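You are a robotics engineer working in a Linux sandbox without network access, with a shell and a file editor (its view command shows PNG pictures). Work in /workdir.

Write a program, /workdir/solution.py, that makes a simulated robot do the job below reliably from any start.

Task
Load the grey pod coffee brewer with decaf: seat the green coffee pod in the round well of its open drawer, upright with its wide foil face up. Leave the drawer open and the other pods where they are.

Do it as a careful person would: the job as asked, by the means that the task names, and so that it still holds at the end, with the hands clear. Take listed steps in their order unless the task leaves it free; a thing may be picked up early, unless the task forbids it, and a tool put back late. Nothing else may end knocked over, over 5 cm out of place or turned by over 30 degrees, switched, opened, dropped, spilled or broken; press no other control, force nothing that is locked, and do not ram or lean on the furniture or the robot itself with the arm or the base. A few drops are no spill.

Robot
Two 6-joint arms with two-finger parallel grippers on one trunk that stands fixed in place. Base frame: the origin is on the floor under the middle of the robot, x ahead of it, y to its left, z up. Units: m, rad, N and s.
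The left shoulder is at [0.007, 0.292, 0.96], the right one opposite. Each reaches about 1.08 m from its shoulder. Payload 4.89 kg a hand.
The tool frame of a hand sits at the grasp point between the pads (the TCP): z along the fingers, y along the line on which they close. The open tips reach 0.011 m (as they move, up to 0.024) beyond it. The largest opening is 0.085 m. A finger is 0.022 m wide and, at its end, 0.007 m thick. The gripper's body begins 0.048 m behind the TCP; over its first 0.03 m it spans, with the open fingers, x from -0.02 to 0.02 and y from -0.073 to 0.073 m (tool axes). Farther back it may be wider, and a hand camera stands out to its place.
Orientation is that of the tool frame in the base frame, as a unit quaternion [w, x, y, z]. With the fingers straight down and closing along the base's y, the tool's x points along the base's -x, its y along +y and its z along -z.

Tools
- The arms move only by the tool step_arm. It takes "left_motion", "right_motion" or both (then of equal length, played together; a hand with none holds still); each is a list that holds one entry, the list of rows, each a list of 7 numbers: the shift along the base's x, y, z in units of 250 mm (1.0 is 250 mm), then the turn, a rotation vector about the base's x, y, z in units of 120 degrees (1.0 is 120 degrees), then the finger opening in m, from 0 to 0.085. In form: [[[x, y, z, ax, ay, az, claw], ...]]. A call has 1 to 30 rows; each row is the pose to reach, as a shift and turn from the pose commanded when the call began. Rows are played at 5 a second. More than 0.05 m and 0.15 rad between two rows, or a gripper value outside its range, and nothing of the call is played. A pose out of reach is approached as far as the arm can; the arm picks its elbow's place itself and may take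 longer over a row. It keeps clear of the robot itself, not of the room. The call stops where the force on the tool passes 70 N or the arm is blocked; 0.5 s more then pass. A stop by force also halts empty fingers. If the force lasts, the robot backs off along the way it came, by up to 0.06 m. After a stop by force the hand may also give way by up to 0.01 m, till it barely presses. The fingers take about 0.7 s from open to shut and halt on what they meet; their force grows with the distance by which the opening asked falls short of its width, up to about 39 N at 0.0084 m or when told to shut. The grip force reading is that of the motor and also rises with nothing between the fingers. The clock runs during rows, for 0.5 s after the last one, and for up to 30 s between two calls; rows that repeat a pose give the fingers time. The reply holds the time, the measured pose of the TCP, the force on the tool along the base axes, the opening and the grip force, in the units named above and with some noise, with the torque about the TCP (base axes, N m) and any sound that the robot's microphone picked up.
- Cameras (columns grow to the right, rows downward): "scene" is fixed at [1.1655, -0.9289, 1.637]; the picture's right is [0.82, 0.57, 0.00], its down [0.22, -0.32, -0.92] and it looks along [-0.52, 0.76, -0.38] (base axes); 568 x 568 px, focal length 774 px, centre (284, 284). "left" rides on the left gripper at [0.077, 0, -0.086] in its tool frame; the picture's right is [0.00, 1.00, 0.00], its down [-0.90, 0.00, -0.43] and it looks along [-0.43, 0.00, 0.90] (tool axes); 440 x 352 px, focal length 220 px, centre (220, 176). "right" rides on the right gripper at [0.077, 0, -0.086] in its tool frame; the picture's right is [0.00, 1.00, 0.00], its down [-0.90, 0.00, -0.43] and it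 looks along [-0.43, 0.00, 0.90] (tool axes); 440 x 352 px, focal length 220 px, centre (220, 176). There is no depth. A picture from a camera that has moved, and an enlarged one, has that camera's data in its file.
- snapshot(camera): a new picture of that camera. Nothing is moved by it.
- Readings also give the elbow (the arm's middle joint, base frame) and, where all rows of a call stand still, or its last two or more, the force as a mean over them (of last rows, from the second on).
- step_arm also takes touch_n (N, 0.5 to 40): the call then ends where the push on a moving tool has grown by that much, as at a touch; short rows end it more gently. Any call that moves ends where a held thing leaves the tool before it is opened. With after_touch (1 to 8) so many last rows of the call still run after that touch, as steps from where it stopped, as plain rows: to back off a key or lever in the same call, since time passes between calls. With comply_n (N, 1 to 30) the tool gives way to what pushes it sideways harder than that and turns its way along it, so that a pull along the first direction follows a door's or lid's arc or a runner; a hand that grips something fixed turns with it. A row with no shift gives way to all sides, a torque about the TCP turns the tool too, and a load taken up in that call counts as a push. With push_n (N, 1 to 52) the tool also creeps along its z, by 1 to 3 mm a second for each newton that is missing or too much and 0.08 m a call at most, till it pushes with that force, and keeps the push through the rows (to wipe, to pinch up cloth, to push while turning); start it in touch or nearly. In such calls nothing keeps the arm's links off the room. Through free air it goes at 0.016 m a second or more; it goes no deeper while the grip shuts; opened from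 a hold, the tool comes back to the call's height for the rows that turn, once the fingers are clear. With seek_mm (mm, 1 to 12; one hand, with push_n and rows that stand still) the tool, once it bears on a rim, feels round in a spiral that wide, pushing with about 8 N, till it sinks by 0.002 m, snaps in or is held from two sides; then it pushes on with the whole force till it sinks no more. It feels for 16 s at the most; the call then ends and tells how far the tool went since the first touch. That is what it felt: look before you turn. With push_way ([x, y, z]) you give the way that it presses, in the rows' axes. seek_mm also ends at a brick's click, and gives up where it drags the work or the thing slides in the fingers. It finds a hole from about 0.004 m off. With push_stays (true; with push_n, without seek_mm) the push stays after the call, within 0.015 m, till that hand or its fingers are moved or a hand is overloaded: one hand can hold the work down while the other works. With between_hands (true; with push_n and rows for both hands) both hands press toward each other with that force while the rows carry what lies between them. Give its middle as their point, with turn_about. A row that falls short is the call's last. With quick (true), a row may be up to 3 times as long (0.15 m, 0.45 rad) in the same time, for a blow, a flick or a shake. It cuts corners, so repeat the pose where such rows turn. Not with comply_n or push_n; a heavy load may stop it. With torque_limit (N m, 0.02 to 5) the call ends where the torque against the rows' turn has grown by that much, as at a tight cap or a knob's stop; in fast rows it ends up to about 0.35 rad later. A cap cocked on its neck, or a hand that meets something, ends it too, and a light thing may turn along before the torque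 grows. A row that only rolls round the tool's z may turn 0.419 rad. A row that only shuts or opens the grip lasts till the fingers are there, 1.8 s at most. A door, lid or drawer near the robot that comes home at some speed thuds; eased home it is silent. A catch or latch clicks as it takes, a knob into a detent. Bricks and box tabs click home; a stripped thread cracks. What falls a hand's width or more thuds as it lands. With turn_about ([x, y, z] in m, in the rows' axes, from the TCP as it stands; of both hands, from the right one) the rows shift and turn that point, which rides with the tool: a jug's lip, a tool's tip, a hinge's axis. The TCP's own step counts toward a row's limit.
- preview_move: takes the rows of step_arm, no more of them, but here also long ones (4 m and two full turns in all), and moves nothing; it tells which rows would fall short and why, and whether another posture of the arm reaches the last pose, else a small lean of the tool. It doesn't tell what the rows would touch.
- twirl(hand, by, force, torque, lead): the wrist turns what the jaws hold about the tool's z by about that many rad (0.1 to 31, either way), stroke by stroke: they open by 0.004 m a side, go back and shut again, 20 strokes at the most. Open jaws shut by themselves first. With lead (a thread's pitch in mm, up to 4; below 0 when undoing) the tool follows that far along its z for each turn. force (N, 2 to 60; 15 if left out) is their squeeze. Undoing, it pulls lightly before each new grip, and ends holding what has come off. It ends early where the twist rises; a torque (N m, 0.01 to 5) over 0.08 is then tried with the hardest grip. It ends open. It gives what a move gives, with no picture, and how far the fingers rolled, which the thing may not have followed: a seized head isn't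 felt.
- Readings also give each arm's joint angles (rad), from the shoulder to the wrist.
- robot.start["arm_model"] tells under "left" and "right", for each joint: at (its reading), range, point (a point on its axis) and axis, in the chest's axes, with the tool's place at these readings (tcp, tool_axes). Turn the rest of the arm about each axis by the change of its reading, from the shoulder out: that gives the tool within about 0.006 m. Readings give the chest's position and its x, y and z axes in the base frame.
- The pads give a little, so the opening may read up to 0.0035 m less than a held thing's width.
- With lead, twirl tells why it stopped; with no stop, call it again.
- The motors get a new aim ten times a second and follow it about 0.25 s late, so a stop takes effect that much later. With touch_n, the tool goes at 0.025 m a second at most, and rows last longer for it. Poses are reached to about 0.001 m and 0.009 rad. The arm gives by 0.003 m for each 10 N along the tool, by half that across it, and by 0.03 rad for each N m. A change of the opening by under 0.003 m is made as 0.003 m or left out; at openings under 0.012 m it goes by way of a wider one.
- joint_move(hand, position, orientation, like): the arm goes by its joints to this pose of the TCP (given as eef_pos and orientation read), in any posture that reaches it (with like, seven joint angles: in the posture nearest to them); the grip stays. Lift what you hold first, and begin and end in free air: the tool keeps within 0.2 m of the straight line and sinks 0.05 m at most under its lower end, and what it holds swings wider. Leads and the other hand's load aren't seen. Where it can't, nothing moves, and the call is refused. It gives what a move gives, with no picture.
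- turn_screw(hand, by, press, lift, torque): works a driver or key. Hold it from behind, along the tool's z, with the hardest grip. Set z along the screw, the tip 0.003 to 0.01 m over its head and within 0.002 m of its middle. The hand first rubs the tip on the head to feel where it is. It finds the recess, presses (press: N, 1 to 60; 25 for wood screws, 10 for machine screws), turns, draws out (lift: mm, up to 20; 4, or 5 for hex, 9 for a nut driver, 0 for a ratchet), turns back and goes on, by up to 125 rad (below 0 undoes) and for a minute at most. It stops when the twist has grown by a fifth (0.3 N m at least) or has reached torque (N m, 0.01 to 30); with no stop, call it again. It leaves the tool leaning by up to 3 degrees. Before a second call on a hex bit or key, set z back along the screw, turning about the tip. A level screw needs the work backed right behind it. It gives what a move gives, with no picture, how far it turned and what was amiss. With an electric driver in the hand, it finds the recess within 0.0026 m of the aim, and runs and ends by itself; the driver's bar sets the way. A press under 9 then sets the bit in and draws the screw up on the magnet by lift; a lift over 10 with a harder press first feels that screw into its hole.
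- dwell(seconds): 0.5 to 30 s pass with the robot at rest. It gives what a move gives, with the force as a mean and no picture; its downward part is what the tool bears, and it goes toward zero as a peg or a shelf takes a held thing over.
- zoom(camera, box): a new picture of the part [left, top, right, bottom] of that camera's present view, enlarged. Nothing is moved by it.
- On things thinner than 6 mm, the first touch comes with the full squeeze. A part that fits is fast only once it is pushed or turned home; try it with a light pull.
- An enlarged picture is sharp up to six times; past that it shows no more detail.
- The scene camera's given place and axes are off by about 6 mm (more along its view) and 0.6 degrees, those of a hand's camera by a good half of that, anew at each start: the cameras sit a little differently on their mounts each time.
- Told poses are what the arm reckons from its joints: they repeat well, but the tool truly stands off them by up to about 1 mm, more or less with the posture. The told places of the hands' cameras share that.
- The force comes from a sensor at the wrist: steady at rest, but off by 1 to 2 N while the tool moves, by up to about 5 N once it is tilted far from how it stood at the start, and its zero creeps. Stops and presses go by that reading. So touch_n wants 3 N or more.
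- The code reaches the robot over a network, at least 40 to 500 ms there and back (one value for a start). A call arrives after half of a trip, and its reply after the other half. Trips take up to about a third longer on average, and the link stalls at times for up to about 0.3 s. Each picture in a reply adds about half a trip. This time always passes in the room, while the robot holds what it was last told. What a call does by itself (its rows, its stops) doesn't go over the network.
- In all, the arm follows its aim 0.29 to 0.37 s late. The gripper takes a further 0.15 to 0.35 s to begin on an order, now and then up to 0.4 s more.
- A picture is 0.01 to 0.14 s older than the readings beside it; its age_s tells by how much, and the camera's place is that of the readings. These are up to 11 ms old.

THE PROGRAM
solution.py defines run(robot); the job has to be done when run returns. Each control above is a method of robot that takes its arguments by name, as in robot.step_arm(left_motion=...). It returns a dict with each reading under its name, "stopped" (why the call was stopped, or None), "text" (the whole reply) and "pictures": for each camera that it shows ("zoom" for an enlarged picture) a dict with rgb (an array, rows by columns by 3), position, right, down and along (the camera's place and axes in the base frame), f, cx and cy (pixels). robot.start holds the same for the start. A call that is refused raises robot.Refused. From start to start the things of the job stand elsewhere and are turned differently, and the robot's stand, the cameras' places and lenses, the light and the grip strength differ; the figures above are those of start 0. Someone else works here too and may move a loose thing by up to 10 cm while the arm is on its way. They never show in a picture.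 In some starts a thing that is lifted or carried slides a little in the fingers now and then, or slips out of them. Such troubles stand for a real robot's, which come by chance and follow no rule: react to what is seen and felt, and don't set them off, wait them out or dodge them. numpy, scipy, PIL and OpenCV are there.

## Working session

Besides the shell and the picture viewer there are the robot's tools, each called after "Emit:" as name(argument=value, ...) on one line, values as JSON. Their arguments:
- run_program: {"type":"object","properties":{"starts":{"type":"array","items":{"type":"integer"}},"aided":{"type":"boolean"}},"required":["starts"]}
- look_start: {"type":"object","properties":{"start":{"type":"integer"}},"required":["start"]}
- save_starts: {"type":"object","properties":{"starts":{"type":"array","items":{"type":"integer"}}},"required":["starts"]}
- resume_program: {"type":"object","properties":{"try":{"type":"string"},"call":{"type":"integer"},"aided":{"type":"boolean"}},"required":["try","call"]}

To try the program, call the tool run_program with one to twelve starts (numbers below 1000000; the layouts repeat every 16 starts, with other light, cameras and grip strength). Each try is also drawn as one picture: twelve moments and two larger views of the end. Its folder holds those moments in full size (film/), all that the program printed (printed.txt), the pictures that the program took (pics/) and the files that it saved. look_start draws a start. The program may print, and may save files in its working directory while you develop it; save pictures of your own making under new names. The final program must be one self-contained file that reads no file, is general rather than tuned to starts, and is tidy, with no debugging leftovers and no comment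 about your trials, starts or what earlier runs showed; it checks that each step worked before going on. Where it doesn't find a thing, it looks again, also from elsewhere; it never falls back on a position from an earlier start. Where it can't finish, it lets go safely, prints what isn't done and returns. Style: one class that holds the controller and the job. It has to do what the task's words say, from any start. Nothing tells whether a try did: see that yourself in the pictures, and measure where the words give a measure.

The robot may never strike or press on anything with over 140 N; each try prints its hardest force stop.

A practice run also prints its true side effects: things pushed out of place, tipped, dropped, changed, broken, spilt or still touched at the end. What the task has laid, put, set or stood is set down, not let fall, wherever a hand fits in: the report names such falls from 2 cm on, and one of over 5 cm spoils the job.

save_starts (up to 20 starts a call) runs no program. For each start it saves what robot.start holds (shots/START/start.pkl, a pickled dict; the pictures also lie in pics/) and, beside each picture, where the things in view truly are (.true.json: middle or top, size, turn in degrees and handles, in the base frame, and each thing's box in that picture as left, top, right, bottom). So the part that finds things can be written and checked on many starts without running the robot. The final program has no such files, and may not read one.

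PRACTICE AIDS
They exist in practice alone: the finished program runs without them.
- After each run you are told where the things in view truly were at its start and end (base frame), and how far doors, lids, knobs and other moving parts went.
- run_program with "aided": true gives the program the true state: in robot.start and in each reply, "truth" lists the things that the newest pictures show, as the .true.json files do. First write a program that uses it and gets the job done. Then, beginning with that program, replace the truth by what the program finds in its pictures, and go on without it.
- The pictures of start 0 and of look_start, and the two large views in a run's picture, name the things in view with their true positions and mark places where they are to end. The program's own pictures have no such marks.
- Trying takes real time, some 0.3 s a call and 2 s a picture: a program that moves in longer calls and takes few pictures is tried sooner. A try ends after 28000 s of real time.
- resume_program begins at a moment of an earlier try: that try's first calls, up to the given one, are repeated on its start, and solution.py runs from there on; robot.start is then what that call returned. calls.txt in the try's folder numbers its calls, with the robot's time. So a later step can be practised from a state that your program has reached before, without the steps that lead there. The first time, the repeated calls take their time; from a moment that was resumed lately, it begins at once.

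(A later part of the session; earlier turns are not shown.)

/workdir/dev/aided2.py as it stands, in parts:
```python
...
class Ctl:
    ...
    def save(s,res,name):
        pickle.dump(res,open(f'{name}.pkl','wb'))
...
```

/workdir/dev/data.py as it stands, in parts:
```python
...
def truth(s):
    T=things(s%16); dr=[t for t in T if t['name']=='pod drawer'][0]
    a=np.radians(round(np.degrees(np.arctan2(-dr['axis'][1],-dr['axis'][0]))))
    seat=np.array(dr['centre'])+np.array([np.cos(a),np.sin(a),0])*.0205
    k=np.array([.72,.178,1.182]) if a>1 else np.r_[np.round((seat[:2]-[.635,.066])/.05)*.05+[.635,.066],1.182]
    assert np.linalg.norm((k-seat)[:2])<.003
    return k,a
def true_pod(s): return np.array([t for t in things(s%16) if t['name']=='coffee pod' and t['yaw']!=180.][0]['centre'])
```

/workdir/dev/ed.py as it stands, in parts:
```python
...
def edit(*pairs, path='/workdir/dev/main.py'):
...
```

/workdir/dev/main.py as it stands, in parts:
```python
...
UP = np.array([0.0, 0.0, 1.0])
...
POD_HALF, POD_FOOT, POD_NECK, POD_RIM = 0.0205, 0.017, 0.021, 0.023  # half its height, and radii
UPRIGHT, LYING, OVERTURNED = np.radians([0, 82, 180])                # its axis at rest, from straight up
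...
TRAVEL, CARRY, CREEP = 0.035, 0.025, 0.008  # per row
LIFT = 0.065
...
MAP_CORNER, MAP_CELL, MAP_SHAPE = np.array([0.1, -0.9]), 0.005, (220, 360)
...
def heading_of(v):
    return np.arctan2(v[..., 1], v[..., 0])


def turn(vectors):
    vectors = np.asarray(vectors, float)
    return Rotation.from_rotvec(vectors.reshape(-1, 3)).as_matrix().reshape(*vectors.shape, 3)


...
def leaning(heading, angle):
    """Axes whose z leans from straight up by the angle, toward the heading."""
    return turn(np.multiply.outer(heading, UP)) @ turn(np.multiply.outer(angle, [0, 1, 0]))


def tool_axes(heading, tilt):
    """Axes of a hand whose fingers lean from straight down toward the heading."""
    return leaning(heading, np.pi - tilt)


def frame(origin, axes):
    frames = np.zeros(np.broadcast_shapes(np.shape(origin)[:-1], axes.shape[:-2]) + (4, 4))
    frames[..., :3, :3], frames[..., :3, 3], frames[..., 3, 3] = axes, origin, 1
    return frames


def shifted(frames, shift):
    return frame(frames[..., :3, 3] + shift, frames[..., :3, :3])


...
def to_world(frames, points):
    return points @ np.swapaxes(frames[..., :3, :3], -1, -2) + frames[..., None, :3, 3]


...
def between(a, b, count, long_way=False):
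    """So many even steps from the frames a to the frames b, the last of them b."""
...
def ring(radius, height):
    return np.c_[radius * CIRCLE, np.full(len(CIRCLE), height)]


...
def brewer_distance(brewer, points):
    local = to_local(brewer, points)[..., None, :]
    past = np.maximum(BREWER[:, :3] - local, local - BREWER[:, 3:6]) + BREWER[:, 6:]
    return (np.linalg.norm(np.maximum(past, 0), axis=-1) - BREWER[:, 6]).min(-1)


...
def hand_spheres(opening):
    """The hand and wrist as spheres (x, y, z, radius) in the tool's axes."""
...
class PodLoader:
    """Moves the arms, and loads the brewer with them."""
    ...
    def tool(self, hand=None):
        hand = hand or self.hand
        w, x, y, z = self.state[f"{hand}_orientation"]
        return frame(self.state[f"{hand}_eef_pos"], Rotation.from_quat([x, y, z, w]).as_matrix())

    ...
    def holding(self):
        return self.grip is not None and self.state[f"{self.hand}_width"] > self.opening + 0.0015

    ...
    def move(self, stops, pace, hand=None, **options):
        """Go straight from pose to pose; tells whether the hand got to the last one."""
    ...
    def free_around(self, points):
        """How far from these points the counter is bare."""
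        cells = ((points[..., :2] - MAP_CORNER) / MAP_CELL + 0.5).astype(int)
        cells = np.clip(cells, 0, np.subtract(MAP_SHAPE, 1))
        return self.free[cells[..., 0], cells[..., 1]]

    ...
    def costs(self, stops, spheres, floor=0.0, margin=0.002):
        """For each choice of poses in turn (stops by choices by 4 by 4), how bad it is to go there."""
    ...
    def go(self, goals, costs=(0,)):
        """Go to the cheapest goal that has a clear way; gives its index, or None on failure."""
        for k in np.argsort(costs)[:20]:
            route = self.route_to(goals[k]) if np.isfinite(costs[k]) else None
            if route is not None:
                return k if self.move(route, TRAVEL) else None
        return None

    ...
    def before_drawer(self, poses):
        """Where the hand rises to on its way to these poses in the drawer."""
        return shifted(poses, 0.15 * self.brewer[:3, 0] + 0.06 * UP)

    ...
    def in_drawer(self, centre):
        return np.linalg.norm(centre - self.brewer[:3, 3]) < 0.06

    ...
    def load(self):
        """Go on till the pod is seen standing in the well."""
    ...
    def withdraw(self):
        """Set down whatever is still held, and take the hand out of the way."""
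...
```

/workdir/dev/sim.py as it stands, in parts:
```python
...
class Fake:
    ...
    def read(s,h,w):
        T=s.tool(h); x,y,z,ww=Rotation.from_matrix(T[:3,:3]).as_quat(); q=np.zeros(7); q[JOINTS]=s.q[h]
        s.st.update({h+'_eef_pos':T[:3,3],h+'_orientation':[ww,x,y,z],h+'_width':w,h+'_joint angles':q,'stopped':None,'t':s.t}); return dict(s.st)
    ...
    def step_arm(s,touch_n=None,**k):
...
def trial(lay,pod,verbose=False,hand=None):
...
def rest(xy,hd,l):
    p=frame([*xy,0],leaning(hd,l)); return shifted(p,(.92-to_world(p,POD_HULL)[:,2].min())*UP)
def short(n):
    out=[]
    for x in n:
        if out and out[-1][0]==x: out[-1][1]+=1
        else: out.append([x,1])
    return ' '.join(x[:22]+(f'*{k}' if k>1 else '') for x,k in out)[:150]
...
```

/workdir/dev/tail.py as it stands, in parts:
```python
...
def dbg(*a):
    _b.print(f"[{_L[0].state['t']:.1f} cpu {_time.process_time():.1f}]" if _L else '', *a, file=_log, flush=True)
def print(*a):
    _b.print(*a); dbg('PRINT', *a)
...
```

View /tmp/maps.png

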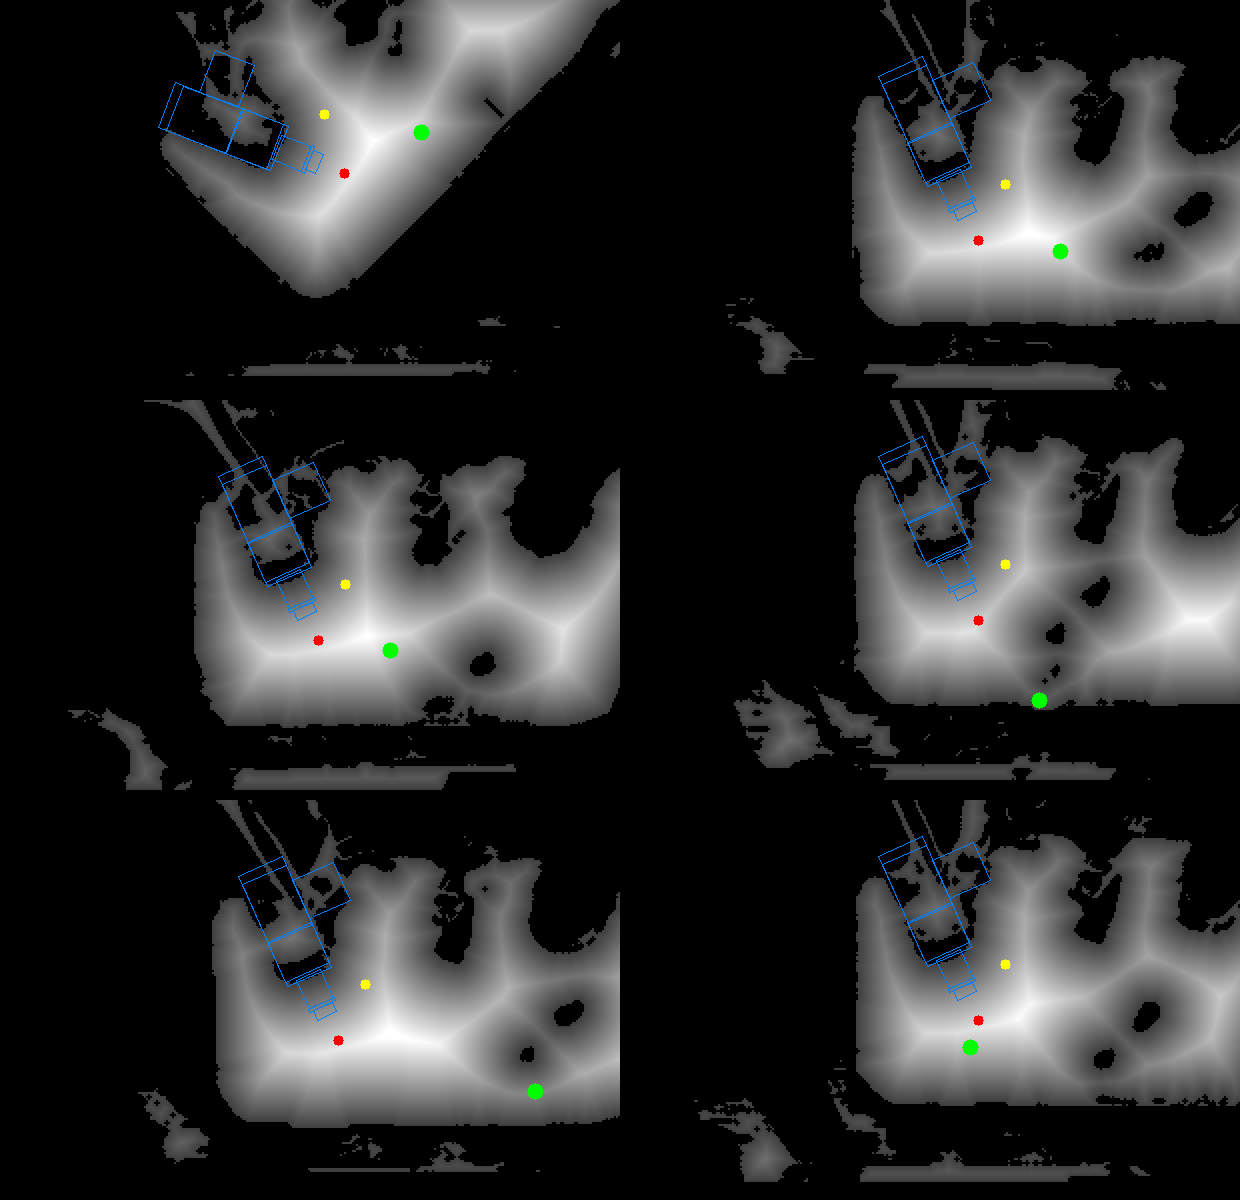

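```bash
cd /workdir; cp dev/main.py dev/main_v3.py; cat dev/ed.py; python3 - <<'E'
import sys; sys.path.insert(0,'dev')
from ed import edit
edit('''    def before_drawer(self, poses):
        """Where the hand rises to on its way to these poses in the drawer."""
        return shifted(poses, 0.15 * self.brewer[:3, 0] + 0.06 * UP)

''','',
'''        cost += self.costs([self.before_drawer(poses)], hand_spheres(2 * POD_RIM))
''','''        cost += self.costs([shifted(poses, self.brewer[:3, :3] @ APPROACHES[0])], hand_spheres(2 * POD_RIM))
''',
'''SEAT_LEANS = np.radians([35, 42, 48])
''','''SEAT_LEANS = np.radians([35, 42, 48])
APPROACHES = np.array([[0.15, 0, 0.06], [0.065, 0.115, 0.06], [0.065, -0.115, 0.06]])  # to the well
''',
'''    def pick_up(self):
''','''    def lift(self):
        """Raise the pod, and take it toward open counter, where a fall does the least harm."""
        here = self.tool()
        sideways = np.r_[[0 * UP], ring(0 if self.in_drawer(self.pod[:3, 3]) else 0.09, 0)[::3]]
        paths = between(here, shifted(here, LIFT * UP + sideways), 6)
        room = self.free_around(paths[..., :3, 3])
        cost = self.costs(paths[2:], hand_spheres(2 * POD_RIM)) - 100 * np.minimum(room[-1], 0.13)
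        cost[1:] += np.where(room.min(0) < min(self.free_around(here[:3, 3]), 0.045), np.inf, 2)[1:]
        self.move([paths[-1, cost.argmin()]], CARRY)

    def pick_up(self):
''',
'''            self.move([shifted(self.tool(), LIFT * UP)], CARRY)
''','''            self.lift()
''',
'''    def seat_pod(self):
''','''    def rise_to_drawer(self, pose):
        """Bring the pod up to the drawer where it's farthest from the counter's front edge."""
        highs = shifted(pose, APPROACHES @ self.brewer[:3, :3].T)
        lows = shifted(highs, (self.tool()[2, 3] - highs[0, 2, 3]) * UP)
        cost = self.costs([lows, highs], hand_spheres(2 * POD_RIM)) - 30 * highs[:, :3, 3] @ self.inward
        k = self.go(lows, cost + 100 * np.maximum(0.07 - self.free_around(lows[:, :3, 3]), 0))
        return self.holding() and self.go(highs if k is None else [highs[k]], cost if k is None else [0]) is not None

    def seat_pod(self):
''',
'''        front = self.before_drawer(pose)
        self.go([shifted(front, (self.tool()[2, 3] - front[2, 3]) * UP)])
        if not self.holding() or self.go([front]) is None:
            return
''','''        if not self.rise_to_drawer(pose):
            return
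''')
E
python3 - <<'E'
import sys; sys.path.insert(0,'/workdir/dev')
from sim import *
for lay in (0,9,7):
    print(lay,true_pod(lay)); R,c=trial(lay,rest(true_pod(lay)[:2],0,0),True); print(R.notes,c)
E
```

```text
import sys
def edit(*pairs, path='/workdir/dev/main.py'):
    s=open(path).read()
    for a,b in zip(pairs[::2],pairs[1::2]):
        if isinstance(a,tuple):
            i=s.index(a[0]); j=s.index(a[1],i+1); s=s[:i]+b+s[j:]
        else:
            assert s.count(a)==1,(s.count(a),a); s=s.replace(a,b)
    open(path,'w').write(s)
0 [ 0.768 -0.154  0.94 ]
    l 6 [0.36  0.2   1.372] [ 0. 34.] [ 0.4 -0.5  1.6  1.6  1.8  0.4]  326
    r 6 [ 0.36  -0.2    1.372] [-0. 34.] [ 0.4 -0.5  1.6  1.7  1.8  0.4]  326
    l 6 [0.28  0.38  1.372] [-120.   nan] [-0.5 -0.5  1.3  0.8  1.6 -0.5]  326
    r 14 [ 0.759 -0.157  1.098] [17. 10.] [ 0.2  0.5  1.1  1.8  1.5 -0.1]  160
    r 6 [ 0.694 -0.2    1.072] [32. 40.] [ 0.   0.2  1.9  2.7  1.2 -0.4]  133
    r 4 [ 0.706 -0.173  1.019] [17. 48.] [ 0.1  0.3  2.   3.1  1.4 -0.1]  81
    r 6 [ 0.738 -0.163  0.989] [17. 48.] [ 0.1  0.4  1.9  3.2  1.4 -0.1]  51
    r 6 [ 0.77  -0.153  0.959] [17. 48.] [ 0.1  0.5  1.8  3.2  1.5 -0.1]  21
    r 2 [ 0.77  -0.153  0.959] [17. 48.] [ 0.1  0.5  1.8  3.2  1.5 -0.1] HELD 18
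    r 3 [ 0.77  -0.153  1.024] [17. 48.] [ 0.1  0.4  1.8  3.   1.5 -0.1] HELD 18
    r 8 [0.805 0.078 1.024] [69. 48.] [ 0.3  0.8  1.2  2.5  0.9 -0.7] HELD 18
    r 8 [0.805 0.078 1.288] [69. 48.] [ 0.3  0.7  0.5  1.8  0.9 -0.7] HELD 18
    r 6 [0.721 0.18  1.288] [69. 48.] [ 0.4  0.7  0.6  2.   1.  -0.6] HELD 18
    r 5 [0.721 0.18  1.253] [69. 48.] [ 0.4  0.7  0.8  2.1  1.  -0.6] HELD 14
    r 4 [0.721 0.18  1.228] [69. 48.] [ 0.4  0.6  0.9  2.2  1.  -0.6] HELD 1
    r 2 [0.721 0.18  1.228] [69. 48.] [ 0.4  0.6  0.9  2.2  1.  -0.6]  1
    r 3 [0.702 0.132 1.275] [69. 48.] [ 0.4  0.5  0.9  2.1  1.  -0.6]  1
    r 8 [0.637 0.152 1.334] [17. 40.] [0.7 0.5 0.7 1.9 1.8 0.3]  1
    r 6 [0.661 0.114 1.334] [47. 40.] [ 0.5  0.4  0.8  2.   1.4 -0.3]  1
    r 18 [ 0.28  -0.38   1.372] [-11.  nan] [-0.5 -0.5  1.3  0.8  1.6 -0.5]  1
['OK'] 4.347785495999999
9 [ 0.35 -0.15  0.94]
    l 6 [0.36  0.2   1.371] [-0. 34.] [ 0.4 -0.5  1.6  1.7  1.8  0.4]  271
    r 6 [ 0.36  -0.2    1.371] [-0. 34.] [ 0.4 -0.5  1.6  1.7  1.8  0.4]  271
    l 6 [0.28  0.38  1.371] [102.  nan] [-0.5 -0.5  1.3  0.8  1.6 -0.5]  271
    r 8 [ 0.34  -0.15   1.098] [-0. 10.] [ 0.5 -0.4  2.   1.8  1.6  0.5]  160
    r 10 [ 0.307 -0.074  1.072] [-60.  40.] [1.  0.  1.8 1.5 2.2 2.1]  133
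    r 4 [ 0.315 -0.115  1.032] [-45.  35.] [ 0.9 -0.1  2.1  1.9  2.2  1.7]  93
    r 6 [ 0.333 -0.133  0.995] [-45.  35.] [ 0.8 -0.1  2.2  2.   2.2  1.6]  56
    r 6 [ 0.351 -0.151  0.959] [-45.  35.] [ 0.8 -0.1  2.3  2.2  2.2  1.5]  19
    r 2 [ 0.351 -0.151  0.959] [-45.  35.] [ 0.8 -0.1  2.3  2.2  2.2  1.5] HELD 16
    r 5 [ 0.415 -0.088  1.024] [-45.  35.] [0.8 0.1 1.9 2.  2.2 1.5] HELD 16
    r 12 [ 0.674 -0.065  1.024] [24. 35.] [ 0.3  0.3  1.8  2.7  1.5 -0.1] HELD 16
    r 8 [ 0.674 -0.065  1.289] [24. 35.] [ 0.3  0.2  1.2  2.   1.5 -0.1] HELD 16
    r 6 [0.687 0.067 1.289] [24. 35.] [0.5 0.4 0.9 2.  1.6 0.1] HELD 16
    r 5 [0.687 0.067 1.254] [24. 35.] [0.5 0.4 1.  2.1 1.6 0.1] HELD 16
    r 4 [0.687 0.067 1.229] [24. 35.] [0.5 0.4 1.1 2.1 1.6 0.1] HELD 1
    r 2 [0.687 0.067 1.229] [24. 35.] [0.5 0.4 1.1 2.1 1.6 0.1]  1
    r 3 [0.65  0.05  1.286] [24. 35.] [0.5 0.3 1.1 2.  1.6 0.1]  1
    r 4 [0.649 0.031 1.352] [45. 25.] [ 0.4  0.5  0.6  1.5  1.4 -0.3]  1
    r 10 [0.601 0.089 1.334] [-15.  40.] [0.8 0.5 0.7 1.6 2.1 0.9]  1
    r 18 [ 0.28  -0.38   1.371] [-104.   nan] [-0.5 -0.5  1.3  0.8  1.6 -0.5]  1
['OK'] 4.374498116
7 [ 0.303 -0.231  0.94 ]
    l 6 [0.36  0.2   1.372] [-0. 34.] [ 0.4 -0.5  1.6  1.6  1.8  0.4]  234
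    r 6 [ 0.36  -0.2    1.372] [ 0. 34.] [ 0.4 -0.5  1.6  1.7  1.8  0.4]  234
    l 6 [0.28  0.38  1.372] [-16.  nan] [-0.5 -0.5  1.3  0.8  1.6 -0.5]  234
    r 10 [ 0.293 -0.231  1.098] [ 3. 10.] [ 0.2 -0.7  2.2  1.7  1.6  0.2]  160
    r 10 [ 0.256 -0.158  1.072] [-57.  40.] [ 1.  -0.2  2.   1.5  2.2  2.1]  133
    r 4 [ 0.288 -0.183  1.032] [-72.  35.] [ 0.8 -0.2  2.1  1.6  2.1  2.1]  93
    r 6 [ 0.296 -0.208  0.995] [-72.  35.] [ 0.7 -0.2  2.2  1.7  2.1  2. ]  56
    r 6 [ 0.304 -0.233  0.959] [-72.  35.] [ 0.6 -0.2  2.3  1.9  2.1  2. ]  19
    r 2 [ 0.304 -0.233  0.959] [-72.  35.] [ 0.6 -0.2  2.3  1.9  2.1  2. ] HELD 16
    r 5 [ 0.387 -0.267  1.024] [-72.  35.] [ 0.4 -0.2  2.1  1.9  2.2  1.7] HELD 16
    r 16 [ 0.624 -0.015  1.024] [24. 35.] [0.4 0.3 1.8 2.7 1.6 0. ] HELD 16
    r 8 [ 0.624 -0.015  1.289] [24. 35.] [0.4 0.2 1.3 2.1 1.6 0. ] HELD 16
    r 6 [0.637 0.117 1.289] [24. 35.] [0.6 0.4 0.9 2.  1.7 0.2] HELD 16
    r 5 [0.637 0.117 1.254] [24. 35.] [0.6 0.4 1.  2.1 1.7 0.2] HELD 16
    r 4 [0.637 0.117 1.229] [24. 35.] [0.6 0.4 1.1 2.1 1.7 0.2] HELD 1
    r 2 [0.637 0.117 1.229] [24. 35.] [0.6 0.4 1.1 2.1 1.7 0.2]  1
    r 3 [0.6   0.1   1.286] [24. 35.] [0.6 0.3 1.1 2.  1.7 0.2]  1
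    r 4 [0.601 0.079 1.352] [48. 25.] [ 0.5  0.4  0.6  1.5  1.4 -0.3]  1
    r 10 [0.55  0.134 1.334] [-12.  40.] [0.9 0.5 0.7 1.6 2.2 0.9]  1
    r 18 [ 0.28  -0.38   1.372] [72. nan] [-0.5 -0.5  1.3  0.8  1.6 -0.5]  1
['OK'] 3.52444322/workdir/dev/sim.py:39: RuntimeWarning: invalid value encountered in arccos
  if s.v: print('   ',h[0],len(rows),s.tool(h)[:3,3].round(3),np.degrees([heading_of(s.tool(h)[:3,2]),np.arccos(-s.tool(h)[2,2])]).round(),s.q[h].round(1),'HELD' if s.held else '',round(s.minroom*1e3))
```

```bash
cd /workdir; python3 - <<'E'
import sys; sys.path.insert(0,'dev')
from ed import edit
edit(('    def rise_to_drawer(self, pose):','    def seat_pod(self):'),'''    def rise_to_drawer(self, pose):
        """Carry the pod low to the drawer, and rise where it's far from the counter's front edge."""
        highs = shifted(pose, APPROACHES @ self.brewer[:3, :3].T)
        cost = self.costs([highs], hand_spheres(2 * POD_RIM)) - 30 * highs[:, :3, 3] @ self.inward
        cost += 100 * np.maximum(0.07 - self.free_around(highs[:, :3, 3]), 0)
        best = highs[cost.argmin()]
        self.go([shifted(best, (self.tool()[2, 3] - best[2, 3]) * UP)])
        return self.holding() and self.go(highs, cost) is not None

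''')
E
cat > dev/fallmap.py <<'E'
import sys; sys.path.insert(0,'/workdir/dev')
from sim import *
n,seed=int(sys.argv[1]),int(sys.argv[2]); rng=np.random.default_rng(seed); res=[]
for i in range(n):
    lay=int(rng.integers(16)); free,lines=pickle.load(open(f'/workdir/dev/map{lay}.pkl','rb')); seat,hd=truth(lay); B=frame(seat,leaning(hd+np.pi,0))
    W=leaning(hd-np.radians(24),0)
    while True:
        a=rng.uniform(0,2*np.pi); xy=to_world(B,np.array([.065,.115,0]))[0,:2]+np.array([np.cos(a),np.sin(a)])*.36*rng.uniform()**.8
        c=((xy-MAP_CORNER)/MAP_CELL).astype(int)
        if c.min()>0 and c[0]<220 and free[c[0],c[1]]>.02 and brewer_distance(B,np.r_[xy,.94])>.024: break
    l=rng.choice([UPRIGHT,LYING,LYING,LYING,OVERTURNED]); h=rng.uniform(-3.14,3.14)
    R,cpu=trial(lay,rest(xy,h,l)); good='OK' in R.notes
    rel=(np.r_[xy,0]-seat)@W; res.append((lay,*xy,h,l,*rel[:2],good,R.picks,R.minroom))
    if not good: print(lay,xy.round(3),round(h,2),int(np.degrees(l)),'rel',rel[:2].round(2),'bd%.0f'%(1e3*brewer_distance(B,np.r_[xy,.94])),short(R.notes)[:70],flush=True)
np.save(f'/tmp/fall{seed}.npy',np.array(res)); print(np.mean([r[7] for r in res]))
E
export OMP_NUM_THREADS=1 OPENBLAS_NUM_THREADS=1; (timeout 560 python3 dev/fallmap.py 36 1 > /tmp/f1.txt 2>&1 & timeout 560 python3 dev/fallmap.py 36 2 > /tmp/f2.txt 2>&1; wait); cat /tmp/f1.txt /tmp/f2.txt
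```

```text
1.0
1.0
```

```bash
cd /workdir; export OMP_NUM_THREADS=1 OPENBLAS_NUM_THREADS=1; time (timeout 570 python3 dev/fallmap.py 60 3 > /tmp/f1.txt 2>&1 & timeout 570 python3 dev/fallmap.py 60 4 > /tmp/f2.txt 2>&1; wait); cat /tmp/f1.txt /tmp/f2.txt; python3 -c "
import numpy as np,glob
A=np.concatenate([np.load(f) for f in glob.glob('/tmp/fall*.npy')]); print(len(A), A[:,5].max(), (A[:,5]>.1).sum(), np.bincount(A[:,8].astype(int)), A[:,9].min())"
```

```text
8 [1.021 0.216] 2.71 82 rel [ 0.24 -0.19] bd99 ch*2 The green pod is not s
0 [0.945 0.218] 0.23 82 rel [ 0.19 -0.13] bd50 ch The hand found no way *40 The green pod is not s
0.9666666666666667
8 [0.677 0.334] 0.07 82 rel [0.08 0.14] bd36 The hand found no way *40 The green pod is not s
0.9833333333333333
192 0.25895397710447043 15 [ 3 36 70 81  2] 0.000999896003897497
real	7m11.192s
user	13m51.775s
sys	0m20.726s
```

```bash
cd /workdir; cat > dev/stress7.py <<'E'

def run(robot):
    globals()['print'] = lambda *a: dbg('PRINT', *a)
    s = PodLoader(robot); rng = np.random.default_rng(int(abs(robot.start['left_eef_pos'][1]) * 1e4) + 1)
    rise, find = s.rise_to_drawer, s.find_pod; left = [FALLS, None]
    def rise_to_drawer(pose):
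        ok = rise(pose)
        if ok and left[0]:
            left[0] -= 1; top = s.tool(); out = s.brewer[:3, 0]
            top = shifted(top, 0.01 * out - 0.01 * UP)
            s.move([frame(top[:3, 3], turn(rng.uniform(-0.35, 0.35) * out) @ tool_axes(heading_of(top[:3, 2]), rng.uniform(0.1, 0.3) if rng.random() < 0 else rng.uniform(0.95, 1.15)))], CARRY)
            if s.holding():
                a = rng.choice([-1, 1]); side = s.brewer[:3, 1] * np.sign(s.brewer[:3, 1] @ s.inward)
                d = [out, side][rng.integers(2)]
                rows = [[*(d * 0.05 * k / 0.25), 0, 0, 0, 0.07] for k in (0, 0, 1, 2)]
                s.move([shifted(s.tool(), 0 * d)], CARRY)
                s.state = s.robot.step_arm(**{s.hand + '_motion': [[[0, 0, 0, 0, 0, 0, 0.07]] * 2]}); s.opening = 0.07
            left[1] = s.tool()[:3, 3]
            return False
        if not ok and not s.holding(): left[1] = s.tool()[:3, 3]
        return ok
    def find_pod():
        try: find()
        except RuntimeError: dbg('RES', 'GONE from', left[1]); raise
        if left[1] is not None:
            d = s.pod[:3, 3] - left[1]; dbg('RES', 'h %.0f went %.0f dir %.0f pol %.0f' % (-100 * d[2], 100 * np.hypot(*d[:2]), np.degrees((heading_of(d) - heading_of(s.inward) + np.pi) % (2 * np.pi) - np.pi), np.degrees(np.arccos(s.pod[2, 2])))); left[1] = None
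    s.rise_to_drawer, s.find_pod = rise_to_drawer, find_pod
    try: s.load(); dbg('RES', 'SEATED')
    except RuntimeError as e: dbg('RES', 'FAILED', e)
    s.withdraw()
FALLS = 5
E
cat dev/main.py dev/tail.py dev/stress7.py > solution.py; python3 -c "import ast;ast.parse(open('solution.py').read())"
```

```text
(no output)
```

Emit:
run_program(starts=[56,57,58,62,66,67], aided=true)

```text
start 56: the program ran to its end; ended at 408 s after 286 calls; force stops 0; side effects: pod was dropped, not set down; picture: runs/031_start56/film.png
truly, at the start (base frame, m): coffee pod middle [0.705, -0.187, 0.94], turned 157.0 degrees; pod seat top [0.72, 0.178, 1.182], turned -21.0 degrees; large cup button middle [0.686, 0.267, 1.203], slid to -0.0 (shut 0.0, open 0.004); pod drawer middle [0.713, 0.159, 1.194], slid to 0.085 (shut 0.0, open 0.085); small cup button middle [0.699, 0.3, 1.203], slid to -0.0 (shut 0.0, open 0.004); wine glass middle [0.793, 0.228, 1.373], turned -135.0 degrees; stoneware mug middle [0.728, 0.351, 1.546], turned -35.0 degrees
truly, at the end (base frame, m): coffee pod middle [0.72, 0.175, 1.202], turned 110.0 degrees; pod seat top [0.72, 0.178, 1.182], turned -21.0 degrees
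truly, parts that move: large cup button slides from 0 (shut) to 4 (open) mm: -0 at the start, -0 to -0 on the way, -0 at the end; pod drawer slides from 0 (shut) to 85 (open) mm: 85 at the start, 84.9 to 85 on the way, 84.9 at the end; small cup button slides from 0 (shut) to 4 (open) mm: -0 at the start, -0 to -0 on the way, -0 at the end; coffee drawer slides from 0 (shut) to 420 (open) mm: 0 at the start, 0 to 0 on the way, 0 at the end

start 57: the program ran to its end; ended at 448 s after 320 calls; force stops 0; side effects: pod was dropped, not set down; picture: runs/031_start57/film.png
truly, at the start (base frame, m): coffee pod middle [0.35, -0.15, 0.94], turned 118.0 degrees; pod seat top [0.685, 0.066, 1.182], turned -66.0 degrees; pod drawer middle [0.666, 0.058, 1.194], slid to 0.085 (shut 0.0, open 0.085); large cup button middle [0.724, 0.153, 1.203], slid to -0.0 (shut 0.0, open 0.004); wine glass middle [0.772, 0.05, 1.373], turned 180.0 degrees; small cup button middle [0.756, 0.167, 1.203], slid to -0.0 (shut 0.0, open 0.004); wine glass middle [0.765, -0.06, 1.373], turned 180.0 degrees
truly, at the end (base frame, m): coffee pod middle [0.689, 0.068, 1.202], turned 10.0 degrees; pod seat top [0.685, 0.066, 1.182], turned -66.0 degrees
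truly, parts that move: pod drawer slides from 0 (shut) to 85 (open) mm: 85 at the start, 85 to 85 on the way, 85 at the end; large cup button slides from 0 (shut) to 4 (open) mm: -0 at the start, -0 to -0 on the way, -0 at the end; small cup button slides from 0 (shut) to 4 (open) mm: -0 at the start, -0 to -0 on the way, -0 at the end; coffee drawer slides from 0 (shut) to 420 (open) mm: 0 at the start, 0 to 0 on the way, 0 at the end

start 58: the program ran to its end; ended at 506 s after 350 calls; force stops 0; side effects: pod was dropped, not set down; picture: runs/031_start58/film.png
truly, at the start (base frame, m): coffee pod middle [0.544, -0.238, 0.94], turned -167.0 degrees; pod seat top [0.635, 0.066, 1.182], turned -66.0 degrees; pod drawer middle [0.616, 0.058, 1.194], slid to 0.085 (shut 0.0, open 0.085); large cup button middle [0.674, 0.153, 1.203], slid to -0.0 (shut 0.0, open 0.004); wine glass middle [0.722, 0.05, 1.373], turned 180.0 degrees; small cup button middle [0.706, 0.167, 1.203], slid to -0.0 (shut 0.0, open 0.004); wine glass middle [0.715, -0.06, 1.373], turned 180.0 degrees; wine glass middle [0.725, -0.17, 1.373], turned 180.0 degrees
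truly, at the end (base frame, m): coffee pod middle [0.636, 0.066, 1.202], turned -38.0 degrees; pod seat top [0.635, 0.066, 1.182], turned -66.0 degrees
truly, parts that move: pod drawer slides from 0 (shut) to 85 (open) mm: 85 at the start, 85 to 85 on the way, 85 at the end; large cup button slides from 0 (shut) to 4 (open) mm: -0 at the start, -0 to -0 on the way, -0 at the end; small cup button slides from 0 (shut) to 4 (open) mm: -0 at the start, -0 to -0 on the way, -0 at the end

start 62: the program ran to its end; ended at 298 s after 178 calls; force stops 0; side effects: pod on the floor; pod was dropped, not set down; picture: runs/031_start62/film.png
truly, at the start (base frame, m): coffee pod middle [0.482, 0.024, 0.94], turned 14.0 degrees; pod seat top [0.685, 0.066, 1.182], turned -66.0 degrees; pod drawer middle [0.666, 0.058, 1.194], slid to 0.085 (shut 0.0, open 0.085); wine glass middle [0.765, -0.06, 1.373], turned 180.0 degrees; large cup button middle [0.724, 0.153, 1.203], slid to -0.0 (shut 0.0, open 0.004); wine glass middle [0.772, 0.05, 1.373], turned 180.0 degrees; small cup button middle [0.756, 0.167, 1.203], slid to -0.0 (shut 0.0, open 0.004)
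truly, at the end (base frame, m): pod seat top [0.685, 0.066, 1.182], turned -66.0 degrees
truly, parts that move: pod drawer slides from 0 (shut) to 85 (open) mm: 85 at the start, 85 to 85 on the way, 85 at the end; large cup button slides from 0 (shut) to 4 (open) mm: -0 at the start, -0 to -0 on the way, -0 at the end; small cup button slides from 0 (shut) to 4 (open) mm: -0 at the start, -0 to -0 on the way, -0 at the end; coffee drawer slides from 0 (shut) to 420 (open) mm: 0 at the start, 0 to 0 on the way, 0 at the end

start 66: the program ran to its end; ended at 676 s after 483 calls; force stops 0; side effects: pod was dropped, not set down; picture: runs/031_start66/film.png
truly, at the start (base frame, m): coffee pod middle [0.474, -0.077, 0.94], turned 60.0 degrees; pod drawer middle [0.616, 0.158, 1.194], slid to 0.085 (shut 0.0, open 0.085); wine glass middle [0.725, -0.07, 1.373], turned 180.0 degrees; wine glass middle [0.722, 0.15, 1.373], turned 180.0 degrees; wine glass middle [0.715, 0.04, 1.373], turned 180.0 degrees; large cup button middle [0.674, 0.253, 1.203], slid to -0.0 (shut 0.0, open 0.004); small cup button middle [0.706, 0.267, 1.203], slid to -0.0 (shut 0.0, open 0.004); stoneware mug middle [0.76, 0.096, 1.546], turned -30.0 degrees; coffee pod middle [0.33, -0.2, 0.94], turned 180.0 degrees
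truly, at the end (base frame, m): coffee pod middle [0.636, 0.167, 1.202], turned -19.0 degrees; pod drawer middle [0.616, 0.158, 1.194], slid to 0.085 (shut 0.0, open 0.085); large cup button middle [0.674, 0.253, 1.203], slid to -0.0 (shut 0.0, open 0.004)
truly, parts that move: pod drawer slides from 0 (shut) to 85 (open) mm: 85 at the start, 84.9 to 85 on the way, 85 at the end; large cup button slides from 0 (shut) to 4 (open) mm: -0 at the start, -0 to -0 on the way, -0 at the end; small cup button slides from 0 (shut) to 4 (open) mm: -0 at the start, -0 to -0 on the way, -0 at the end; coffee drawer slides from 0 (shut) to 420 (open) mm: 0 at the start, 0 to 0 on the way, 0 at the end
solution.py:1070: RuntimeWarning: invalid value encountered in arccos
  d = s.pod[:3, 3] - left[1]; dbg('RES', 'h %.0f went %.0f dir %.0f pol %.0f' % (-100 * d[2], 100 * np.hypot(*d[:2]), np.degrees((heading_of(d) - heading_of(s.inward) + np.pi) % (2 * np.pi) - np.pi), np.degrees(np.arccos(s.pod[2, 2])))); left[1] = None

start 67: the program ran to its end; ended at 341 s after 259 calls; force stops 0; side effects: pod was dropped, not set down; picture: runs/031_start67/film.png
truly, at the start (base frame, m): coffee pod middle [0.674, -0.094, 0.94], turned -155.0 degrees; pod seat top [0.685, 0.116, 1.182], turned -66.0 degrees; pod drawer middle [0.666, 0.108, 1.194], slid to 0.085 (shut 0.0, open 0.085); wine glass middle [0.775, -0.12, 1.373], turned 180.0 degrees; wine glass middle [0.765, -0.01, 1.373], turned 180.0 degrees; large cup button middle [0.724, 0.203, 1.203], slid to -0.0 (shut 0.0, open 0.004); wine glass middle [0.772, 0.1, 1.373], turned 180.0 degrees
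truly, at the end (base frame, m): coffee pod middle [0.686, 0.116, 1.202], turned -26.0 degrees; pod seat top [0.685, 0.116, 1.182], turned -66.0 degrees
truly, parts that move: pod drawer slides from 0 (shut) to 85 (open) mm: 85 at the start, 85 to 85 on the way, 85 at the end; large cup button slides from 0 (shut) to 4 (open) mm: -0 at the start, -0 to -0 on the way, -0 at the end; small cup button slides from 0 (shut) to 4 (open) mm: -0 at the start, -0 to -0 on the way, -0 at the end
```

```bash
cd /workdir; for d in $(ls -d runs/031_*); do echo $d; grep -E "RES|PRINT" $d/log.txt | grep -v slipped | cut -d']' -f2- | sed 's/ RES //; s/ PRINT //' | tr '\n' ';' | cut -c1-700; echo; done
```

```text
runs/031_start56
The pod is not where it was.;h 34 went 3 dir 78 pol 180;h 34 went 18 dir 169 pol 0;h 34 went 6 dir 119 pol 82;h 34 went 11 dir -90 pol 180;h 34 went 17 dir 104 pol 82;The green pod stands in the well, foil up.;SEATED;

runs/031_start57
The pod is not where it was.;h 34 went 6 dir -99 pol 82;h 34 went 13 dir 153 pol 180;h 34 went 3 dir -140 pol 0;h 34 went 17 dir 107 pol 180;h 34 went 36 dir 113 pol 82;The green pod stands in the well, foil up.;SEATED;

runs/031_start58
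h 34 went 5 dir -99 pol 0;h 34 went 17 dir -48 pol 180;h 34 went 14 dir -99 pol 82;h 34 went 12 dir -64 pol 82;h 34 went 17 dir -63 pol 82;The hand was stopped on its way to the pod.;The hand was stopped on its way to the pod.;The green pod stands in the well, foil up.;SEATED;

runs/031_start62
h 34 went 28 dir -153 pol 0;h 34 went 14 dir 90 pol 180;The pod is not where it was.;GONE from None;FAILED it was not found;

runs/031_start66
h 34 went 14 dir 144 pol nan;The pod is not where it was.;h 34 went 17 dir 175 pol nan;h 34 went 34 dir 130 pol nan;h 34 went 6 dir -49 pol nan;h 34 went 6 dir -18 pol 82;The pod is not where it was.;The pod is not where it was.;The pod did not go down into the well.;The green pod stands in the well, foil up.;SEATED;

runs/031_start67
h 34 went 4 dir 172 pol 0;h 34 went 32 dir 128 pol 180;h 34 went 1 dir -162 pol 0;h 34 went 12 dir -158 pol 180;h 34 went 8 dir -130 pol 82;The green pod stands in the well, foil up.;SEATED;
```

```bash
cd /workdir; f(){ cut -c1-200 | sed 's/ q \[[^]]*\]//; s/cpu [0-9.]*//; s/z:(hd/(/; s/xz -*[01]...//; s/; the commanded.*//' ; }; n=$(grep -n "went 14" runs/031_start62/log.txt | cut -d: -f1); sed -n "$n,+48p" runs/031_start62/log.txt | f; echo; n=$(grep -n "was stopped" runs/031_start58/log.txt | head -1| cut -d: -f1); sed -n "$((n-8)),+32p" runs/031_start58/log.txt | f; echo; n=$(grep -n "did not go" runs/031_start66/log.txt | head -1| cut -d: -f1); sed -n "$((n-19)),+36p" runs/031_start66/log.txt | f
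```

```text
[99.2 ] RES h 34 went 14 dir 90 pol 180
[99.2 ] pick_up
[104.7 ]   step r 6 [0.588 0.053 1.007] ( 17 pol 128)  w 0.066 g 0.1 
[104.7 ]   fit_pod 1 [0.66  0.075 0.941] ( 49 pol 180)  0.65 pic 32 TRUE [0.66, 0.074, 0.94] tilt 180
[108.2 ]   step r 6 [0.624 0.064 0.978] ( 17 pol 128)  w 0.066 g 0.0 
[108.2 ]   fit_pod 1 [0.662 0.075 0.94 ] ( 144 pol 179)  0.6 pic 33 TRUE [0.66, 0.074, 0.94] tilt 180
[111.7 ]   step r 6 [0.659 0.074 0.949] ( 17 pol 128)  w 0.066 g 0.0 
[111.7 ]   fit_pod 1 [0.659 0.074 0.94 ] ( -175 pol 179)  0.63 pic 34 TRUE [0.66, 0.074, 0.94] tilt 180
[115.0 ]   step r 2 [0.659 0.074 0.949] ( 17 pol 128)  w 0.0404 g 25.4 
[115.0 ]   fit_pod 1 [0.657 0.073 0.939] ( -171 pol 173)  0.56 pic 35 TRUE [0.66, 0.074, 0.941] tilt 180
[117.6 ]   step r 5 [0.587 0.045 1.006] ( 17 pol 128)  w 0.0348 g 1.5 stopped in row 5 (right hand): the held thing left the tool
[117.6 ] PRINT The pod slipped out of the fingers.
[119.5 ] find_pod right [0.999 0.032 0.   ] 0.9214430036482701
[119.5 ] measure_pod [0.598 0.08  0.942]
[122.8 ]   step r 4 [0.549 0.065 1.092] ( 17 pol 155)  w 0.0668 g 0.1 
[125.4 ]   step r 4 [0.468 0.008 1.073] ( 17 pol 140)  w 0.0668 g 0.1 
[125.4 ]   fit_pod 2 [0.556 0.033 0.941] ( 28 pol 180)  0.7 pic 39 TRUE [0.556, 0.032, 0.94] tilt 180
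[125.4 ] pick_up
[129.1 ]   step r 2 [0.493 0.014 1.015] ( 17 pol 135)  w 0.0668 g 0.0 
[129.1 ]   fit_pod 1 [0.555 0.033 0.942] ( 60 pol 179)  0.67 pic 40 TRUE [0.556, 0.032, 0.94] tilt 180
[132.5 ]   step r 6 [0.522 0.023 0.983] ( 17 pol 135)  w 0.0668 g 0.1 
[132.5 ]   fit_pod 1 [0.556 0.033 0.941] ( 70 pol 179)  0.67 pic 41 TRUE [0.556, 0.032, 0.94] tilt 180
[135.9 ]   step r 6 [0.554 0.032 0.951] ( 17 pol 135)  w 0.0668 g 0.1 
[135.9 ]   fit_pod 1 [0.556 0.033 0.94 ] ( -150 pol 180)  0.66 pic 42 TRUE [0.556, 0.032, 0.94] tilt 180
[139.0 ]   step r 2 [0.554 0.032 0.951] ( 17 pol 135)  w 0.0412 g 25.4 
[139.0 ]   fit_pod 1 [0.556 0.033 0.94 ] ( -158 pol 179)  0.67 pic 43 TRUE [0.556, 0.032, 0.941] tilt 180
[141.2 ]   step r 3 [0.554 0.032 1.016] ( 17 pol 135)  w 0.0412 g 25.1 
[141.2 ] seat_pod
[141.2 ]   fit_pod 1 [0.556 0.033 1.005] ( -153 pol 178)  0.61 pic 44 TRUE [0.556, 0.032, 1.006] tilt 180
[141.2 ] seat_pod
[141.2 ]   fit_pod 1 [0.556 0.033 1.005] ( -154 pol 179)  0.64 pic 45 TRUE [0.556, 0.032, 1.006] tilt 180
[141.2 ] put_aside
[141.2 ]   fit_pod 1 [0.556 0.033 1.005] ( -156 pol 178)  0.62 pic 46 TRUE [0.556, 0.032, 1.006] tilt 180
[148.1 ]   step r 18 [0.5   0.028 1.008] ( 120 pol 134)  w 0.0336 g 0.0 stopped in row 17 (right hand): the held thing left the tool
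[148.1 ] PRINT The pod slipped out of the fingers.
[150.0 ] find_pod right [0.999 0.032 0.   ] 0.9207660507795588
[150.0 ] measure_pod [0.408 0.115 0.941]
[154.2 ]   step r 10 [0.4   0.119 1.099] ( -28 pol 170)  w 0.0656 g 0.2 
[157.2 ]   step r 6 [0.318 0.139 1.072] ( -13 pol 140)  w 0.0656 g 0.1 
[157.2 ]   fit_pod 2 [0.406 0.117 0.941] ( 0 pol 180)  0.7 pic 50 TRUE [0.405, 0.117, 0.94] tilt 180
[157.2 ] pick_up
[166.2 ]   step r 25 [ 0.483 -0.021  1.283] ( 0 pol 126)  w 0.0656 g 0.0 
[172.0 ]   step r 24 [0.342 0.098 1.015] ( 16 pol 135)  w 0.0656 g 0.1 
[172.0 ]   fit_pod 1 [0.403 0.116 0.941] ( 94 pol 180)  0.69 pic 51 TRUE [0.405, 0.117, 0.94] tilt 180
[175.3 ]   step r 6 [0.371 0.106 0.982] ( 17 pol 136)  w 0.0656 g 0.1 
[175.3 ]   fit_pod 1 None 0 pic 52 TRUE [0.348, 0.088, 0.94] tilt 180
[175.3 ] PRINT The pod is not where it was.
[175.3 ] let_go
[177.3 ]   step r 2 [0.371 0.106 0.982] ( 17 pol 136)  w 0.0656 g 0.0 

[319.0 ]   step r 8 [ 0.632 -0.248  1.089] ( 18 pol 155)  w 0.066 g 0.0 
[321.3 ]   step r 6 [ 0.605 -0.194  1.071] ( -12 pol 140)  w 0.066 g 0.1 
[321.3 ]   fit_pod 2 [ 0.697 -0.212  0.94 ] ( -89 pol 84)  0.61 pic 111 TRUE [0.697, -0.213, 0.94] tilt 82
[321.3 ] RES h 34 went 17 dir -63 pol 82
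[321.3 ] pick_up
[328.7 ]   step r 19 [ 0.699 -0.303  1.009] ( 90 pol 133)  w 0.066 g 0.4 
[328.7 ]   fit_pod 1 [ 0.697 -0.211  0.938] ( -89 pol 82)  0.86 pic 112 TRUE [0.697, -0.213, 0.94] tilt 82
[330.0 ]   step r 6 [ 0.698 -0.301  1.009] ( 90 pol 133)  w 0.066 g 0.3 stopped in row 2 (right hand): the force on the tool changed by as much as
[330.0 ] PRINT The hand was stopped on its way to the pod.
[330.0 ] let_go
[331.2 ]   step r 2 [ 0.698 -0.302  1.009] ( 90 pol 133)  w 0.066 g 0.2 
[332.6 ]   step r 3 [ 0.698 -0.353  1.056] ( 90 pol 133)  w 0.066 g 0.1 
[332.6 ] find_pod right [0.999 0.045 0.   ] 0.9199201885976481
[332.6 ] measure_pod [ 0.697 -0.227  0.94 ]
[336.8 ]   step r 15 [ 0.649 -0.242  1.09 ] ( 19 pol 155)  w 0.066 g 0.1 
[338.9 ]   step r 4 [ 0.602 -0.216  1.072] ( 3 pol 140)  w 0.066 g 0.0 
[338.9 ]   fit_pod 2 [ 0.697 -0.212  0.939] ( -89 pol 83)  0.61 pic 116 TRUE [0.697, -0.213, 0.94] tilt 82
[338.9 ] pick_up
[346.7 ]   step r 21 [ 0.698 -0.304  1.009] ( 91 pol 133)  w 0.066 g 0.1 
[346.7 ]   fit_pod 1 [ 0.697 -0.213  0.939] ( -90 pol 82)  0.7 pic 117 TRUE [0.697, -0.213, 0.94] tilt 82
[348.1 ]   step r 6 [ 0.699 -0.303  1.008] ( 91 pol 133)  w 0.066 g 0.2 stopped in row 2 (right hand): the force on the tool changed by as much as 
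[348.1 ] PRINT The hand was stopped on its way to the pod.
[348.1 ] let_go
[349.2 ]   step r 2 [ 0.699 -0.303  1.008] ( 91 pol 133)  w 0.066 g 0.5 
[350.6 ]   step r 3 [ 0.699 -0.355  1.055] ( 91 pol 133)  w 0.066 g 0.0 
[350.6 ] find_pod right [0.999 0.045 0.   ] 0.9189797314559863
[350.6 ] measure_pod [ 0.696 -0.214  0.939]
[356.2 ]   step r 22 [ 0.647 -0.203  1.089] ( -13 pol 155)  w 0.066 g 0.0 
[358.5 ]   step r 6 [ 0.614 -0.241  1.072] ( 18 pol 140)  w 0.066 g 0.1 
[358.5 ]   fit_pod 2 [ 0.697 -0.213  0.939] ( -92 pol 82)  0.64 pic 121 TRUE [0.697, -0.213, 0.94] tilt 82
[358.5 ] pick_up
[363.1 ]   step r 4 [ 0.624 -0.201  1.011] ( -9 pol 134)  w 0.066 g 0.1 
[363.1 ]   fit_pod 1 [ 0.695 -0.213  0.94 ] ( -92 pol 82)  0.62 pic 122 TRUE [0.697, -0.213, 0.94] tilt 82

[592.8 ]   step r 6 [0.42  0.045 0.996] ( -11 pol 145)  w 0.0663 g 0.1 
[592.8 ]   fit_pod 1 [0.445 0.04  0.941] ( -155 pol 0)  0.91 pic 214 TRUE [0.445, 0.04, 0.94] tilt 0
[595.7 ]   step r 6 [0.446 0.04  0.959] ( -11 pol 145)  w 0.0663 g 0.0 
[595.7 ]   fit_pod 1 [0.444 0.04  0.941] ( 176 pol 0)  0.92 pic 215 TRUE [0.445, 0.04, 0.94] tilt 0
[598.5 ]   step r 2 [0.446 0.04  0.959] ( -11 pol 145)  w 0.0431 g 15.9 
[598.5 ]   fit_pod 1 [0.445 0.04  0.941] ( -177 pol 0)  0.77 pic 216 TRUE [0.446, 0.04, 0.941] tilt 0
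[600.2 ]   step r 3 [0.447 0.04  1.024] ( -11 pol 145)  w 0.0431 g 16.0 
[600.2 ] seat_pod
[600.2 ]   fit_pod 1 [0.445 0.04  1.006] ( 179 pol 1)  0.71 pic 217 TRUE [0.446, 0.04, 1.005] tilt 0
[602.9 ]   step r 6 [0.62  0.034 1.024] ( 23 pol 146)  w 0.0428 g 15.5 
[605.5 ]   step r 8 [0.62  0.033 1.29 ] ( 23 pol 146)  w 0.0425 g 14.8 
[607.5 ]   step r 6 [0.635 0.164 1.291] ( 23 pol 146)  w 0.0425 g 14.6 
[607.5 ]   fit_pod 1 [0.632 0.162 1.277] ( 138 pol 6)  0.68 pic 218 TRUE [0.633, 0.161, 1.277] tilt 6
[607.5 ]   brewer refit 0.57 [0.634 0.166 1.182] 24.0
[610.0 ]   step r 5 [0.636 0.169 1.254] ( 24 pol 146)  w 0.0425 g 14.9 
[610.0 ]   fit_pod 1 [0.633 0.166 1.241] ( 137 pol 6)  0.73 pic 219 TRUE [0.635, 0.166, 1.24] tilt 6
[610.0 ]   brewer refit 0.59 [0.634 0.167 1.182] 24.4
[612.1 ]   step r 4 [0.638 0.17  1.23 ] ( 24 pol 146)  w 0.0425 g 14.8 
[612.1 ]   fit_pod 1 [0.633 0.165 1.221] ( 145 pol 7)  0.72 pic 220 TRUE [0.636, 0.166, 1.22] tilt 7
[612.1 ] PRINT The pod did not go down into the well.
[614.8 ]   step r 8 [0.637 0.17  1.289] ( 24 pol 146)  w 0.0425 g 14.7 
[614.8 ] seat_pod
[614.8 ]   fit_pod 1 [0.634 0.167 1.28 ] ( 144 pol 7)  0.71 pic 221 TRUE [0.635, 0.166, 1.279] tilt 7
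[618.1 ]   step r 9 [0.626 0.039 1.29 ] ( 25 pol 146)  w 0.0425 g 14.7 
[620.2 ]   step r 6 [0.637 0.17  1.289] ( 25 pol 146)  w 0.0428 g 12.5 
[620.2 ]   fit_pod 1 [0.632 0.167 1.288] ( -164 pol 11)  0.75 pic 222 TRUE [0.632, 0.166, 1.287] tilt 11
[620.2 ]   brewer refit 0.59 [0.634 0.166 1.183] 24.4
[620.2 ] put_aside
[620.2 ]   fit_pod 1 [0.632 0.167 1.288] ( -164 pol 11)  0.74 pic 223 TRUE [0.632, 0.166, 1.287] tilt 11
[625.0 ]   step r 13 [0.456 0.043 1.009] ( 30 pol 156)  w 0.0428 g 12.3 
[628.4 ]   step r 9 [0.455 0.043 0.945] ( 30 pol 156)  w 0.0428 g 12.7 
[628.4 ] let_go
[630.1 ]   step r 2 [0.455 0.043 0.945] ( 30 pol 156)  w 0.0657 g 0.1 
[631.5 ]   step r 3 [0.431 0.027 1.009] ( 30 pol 156)  w 0.0657 g 0.0 
[631.5 ] find_pod right [0.998 0.061 0.   ] 0.920470215598799
[631.5 ] measure_pod [0.454 0.041 0.941]
[633.8 ]   step r 4 [0.445 0.039 1.099] ( 18 pol 170)  w 0.0657 g 0.0 
```

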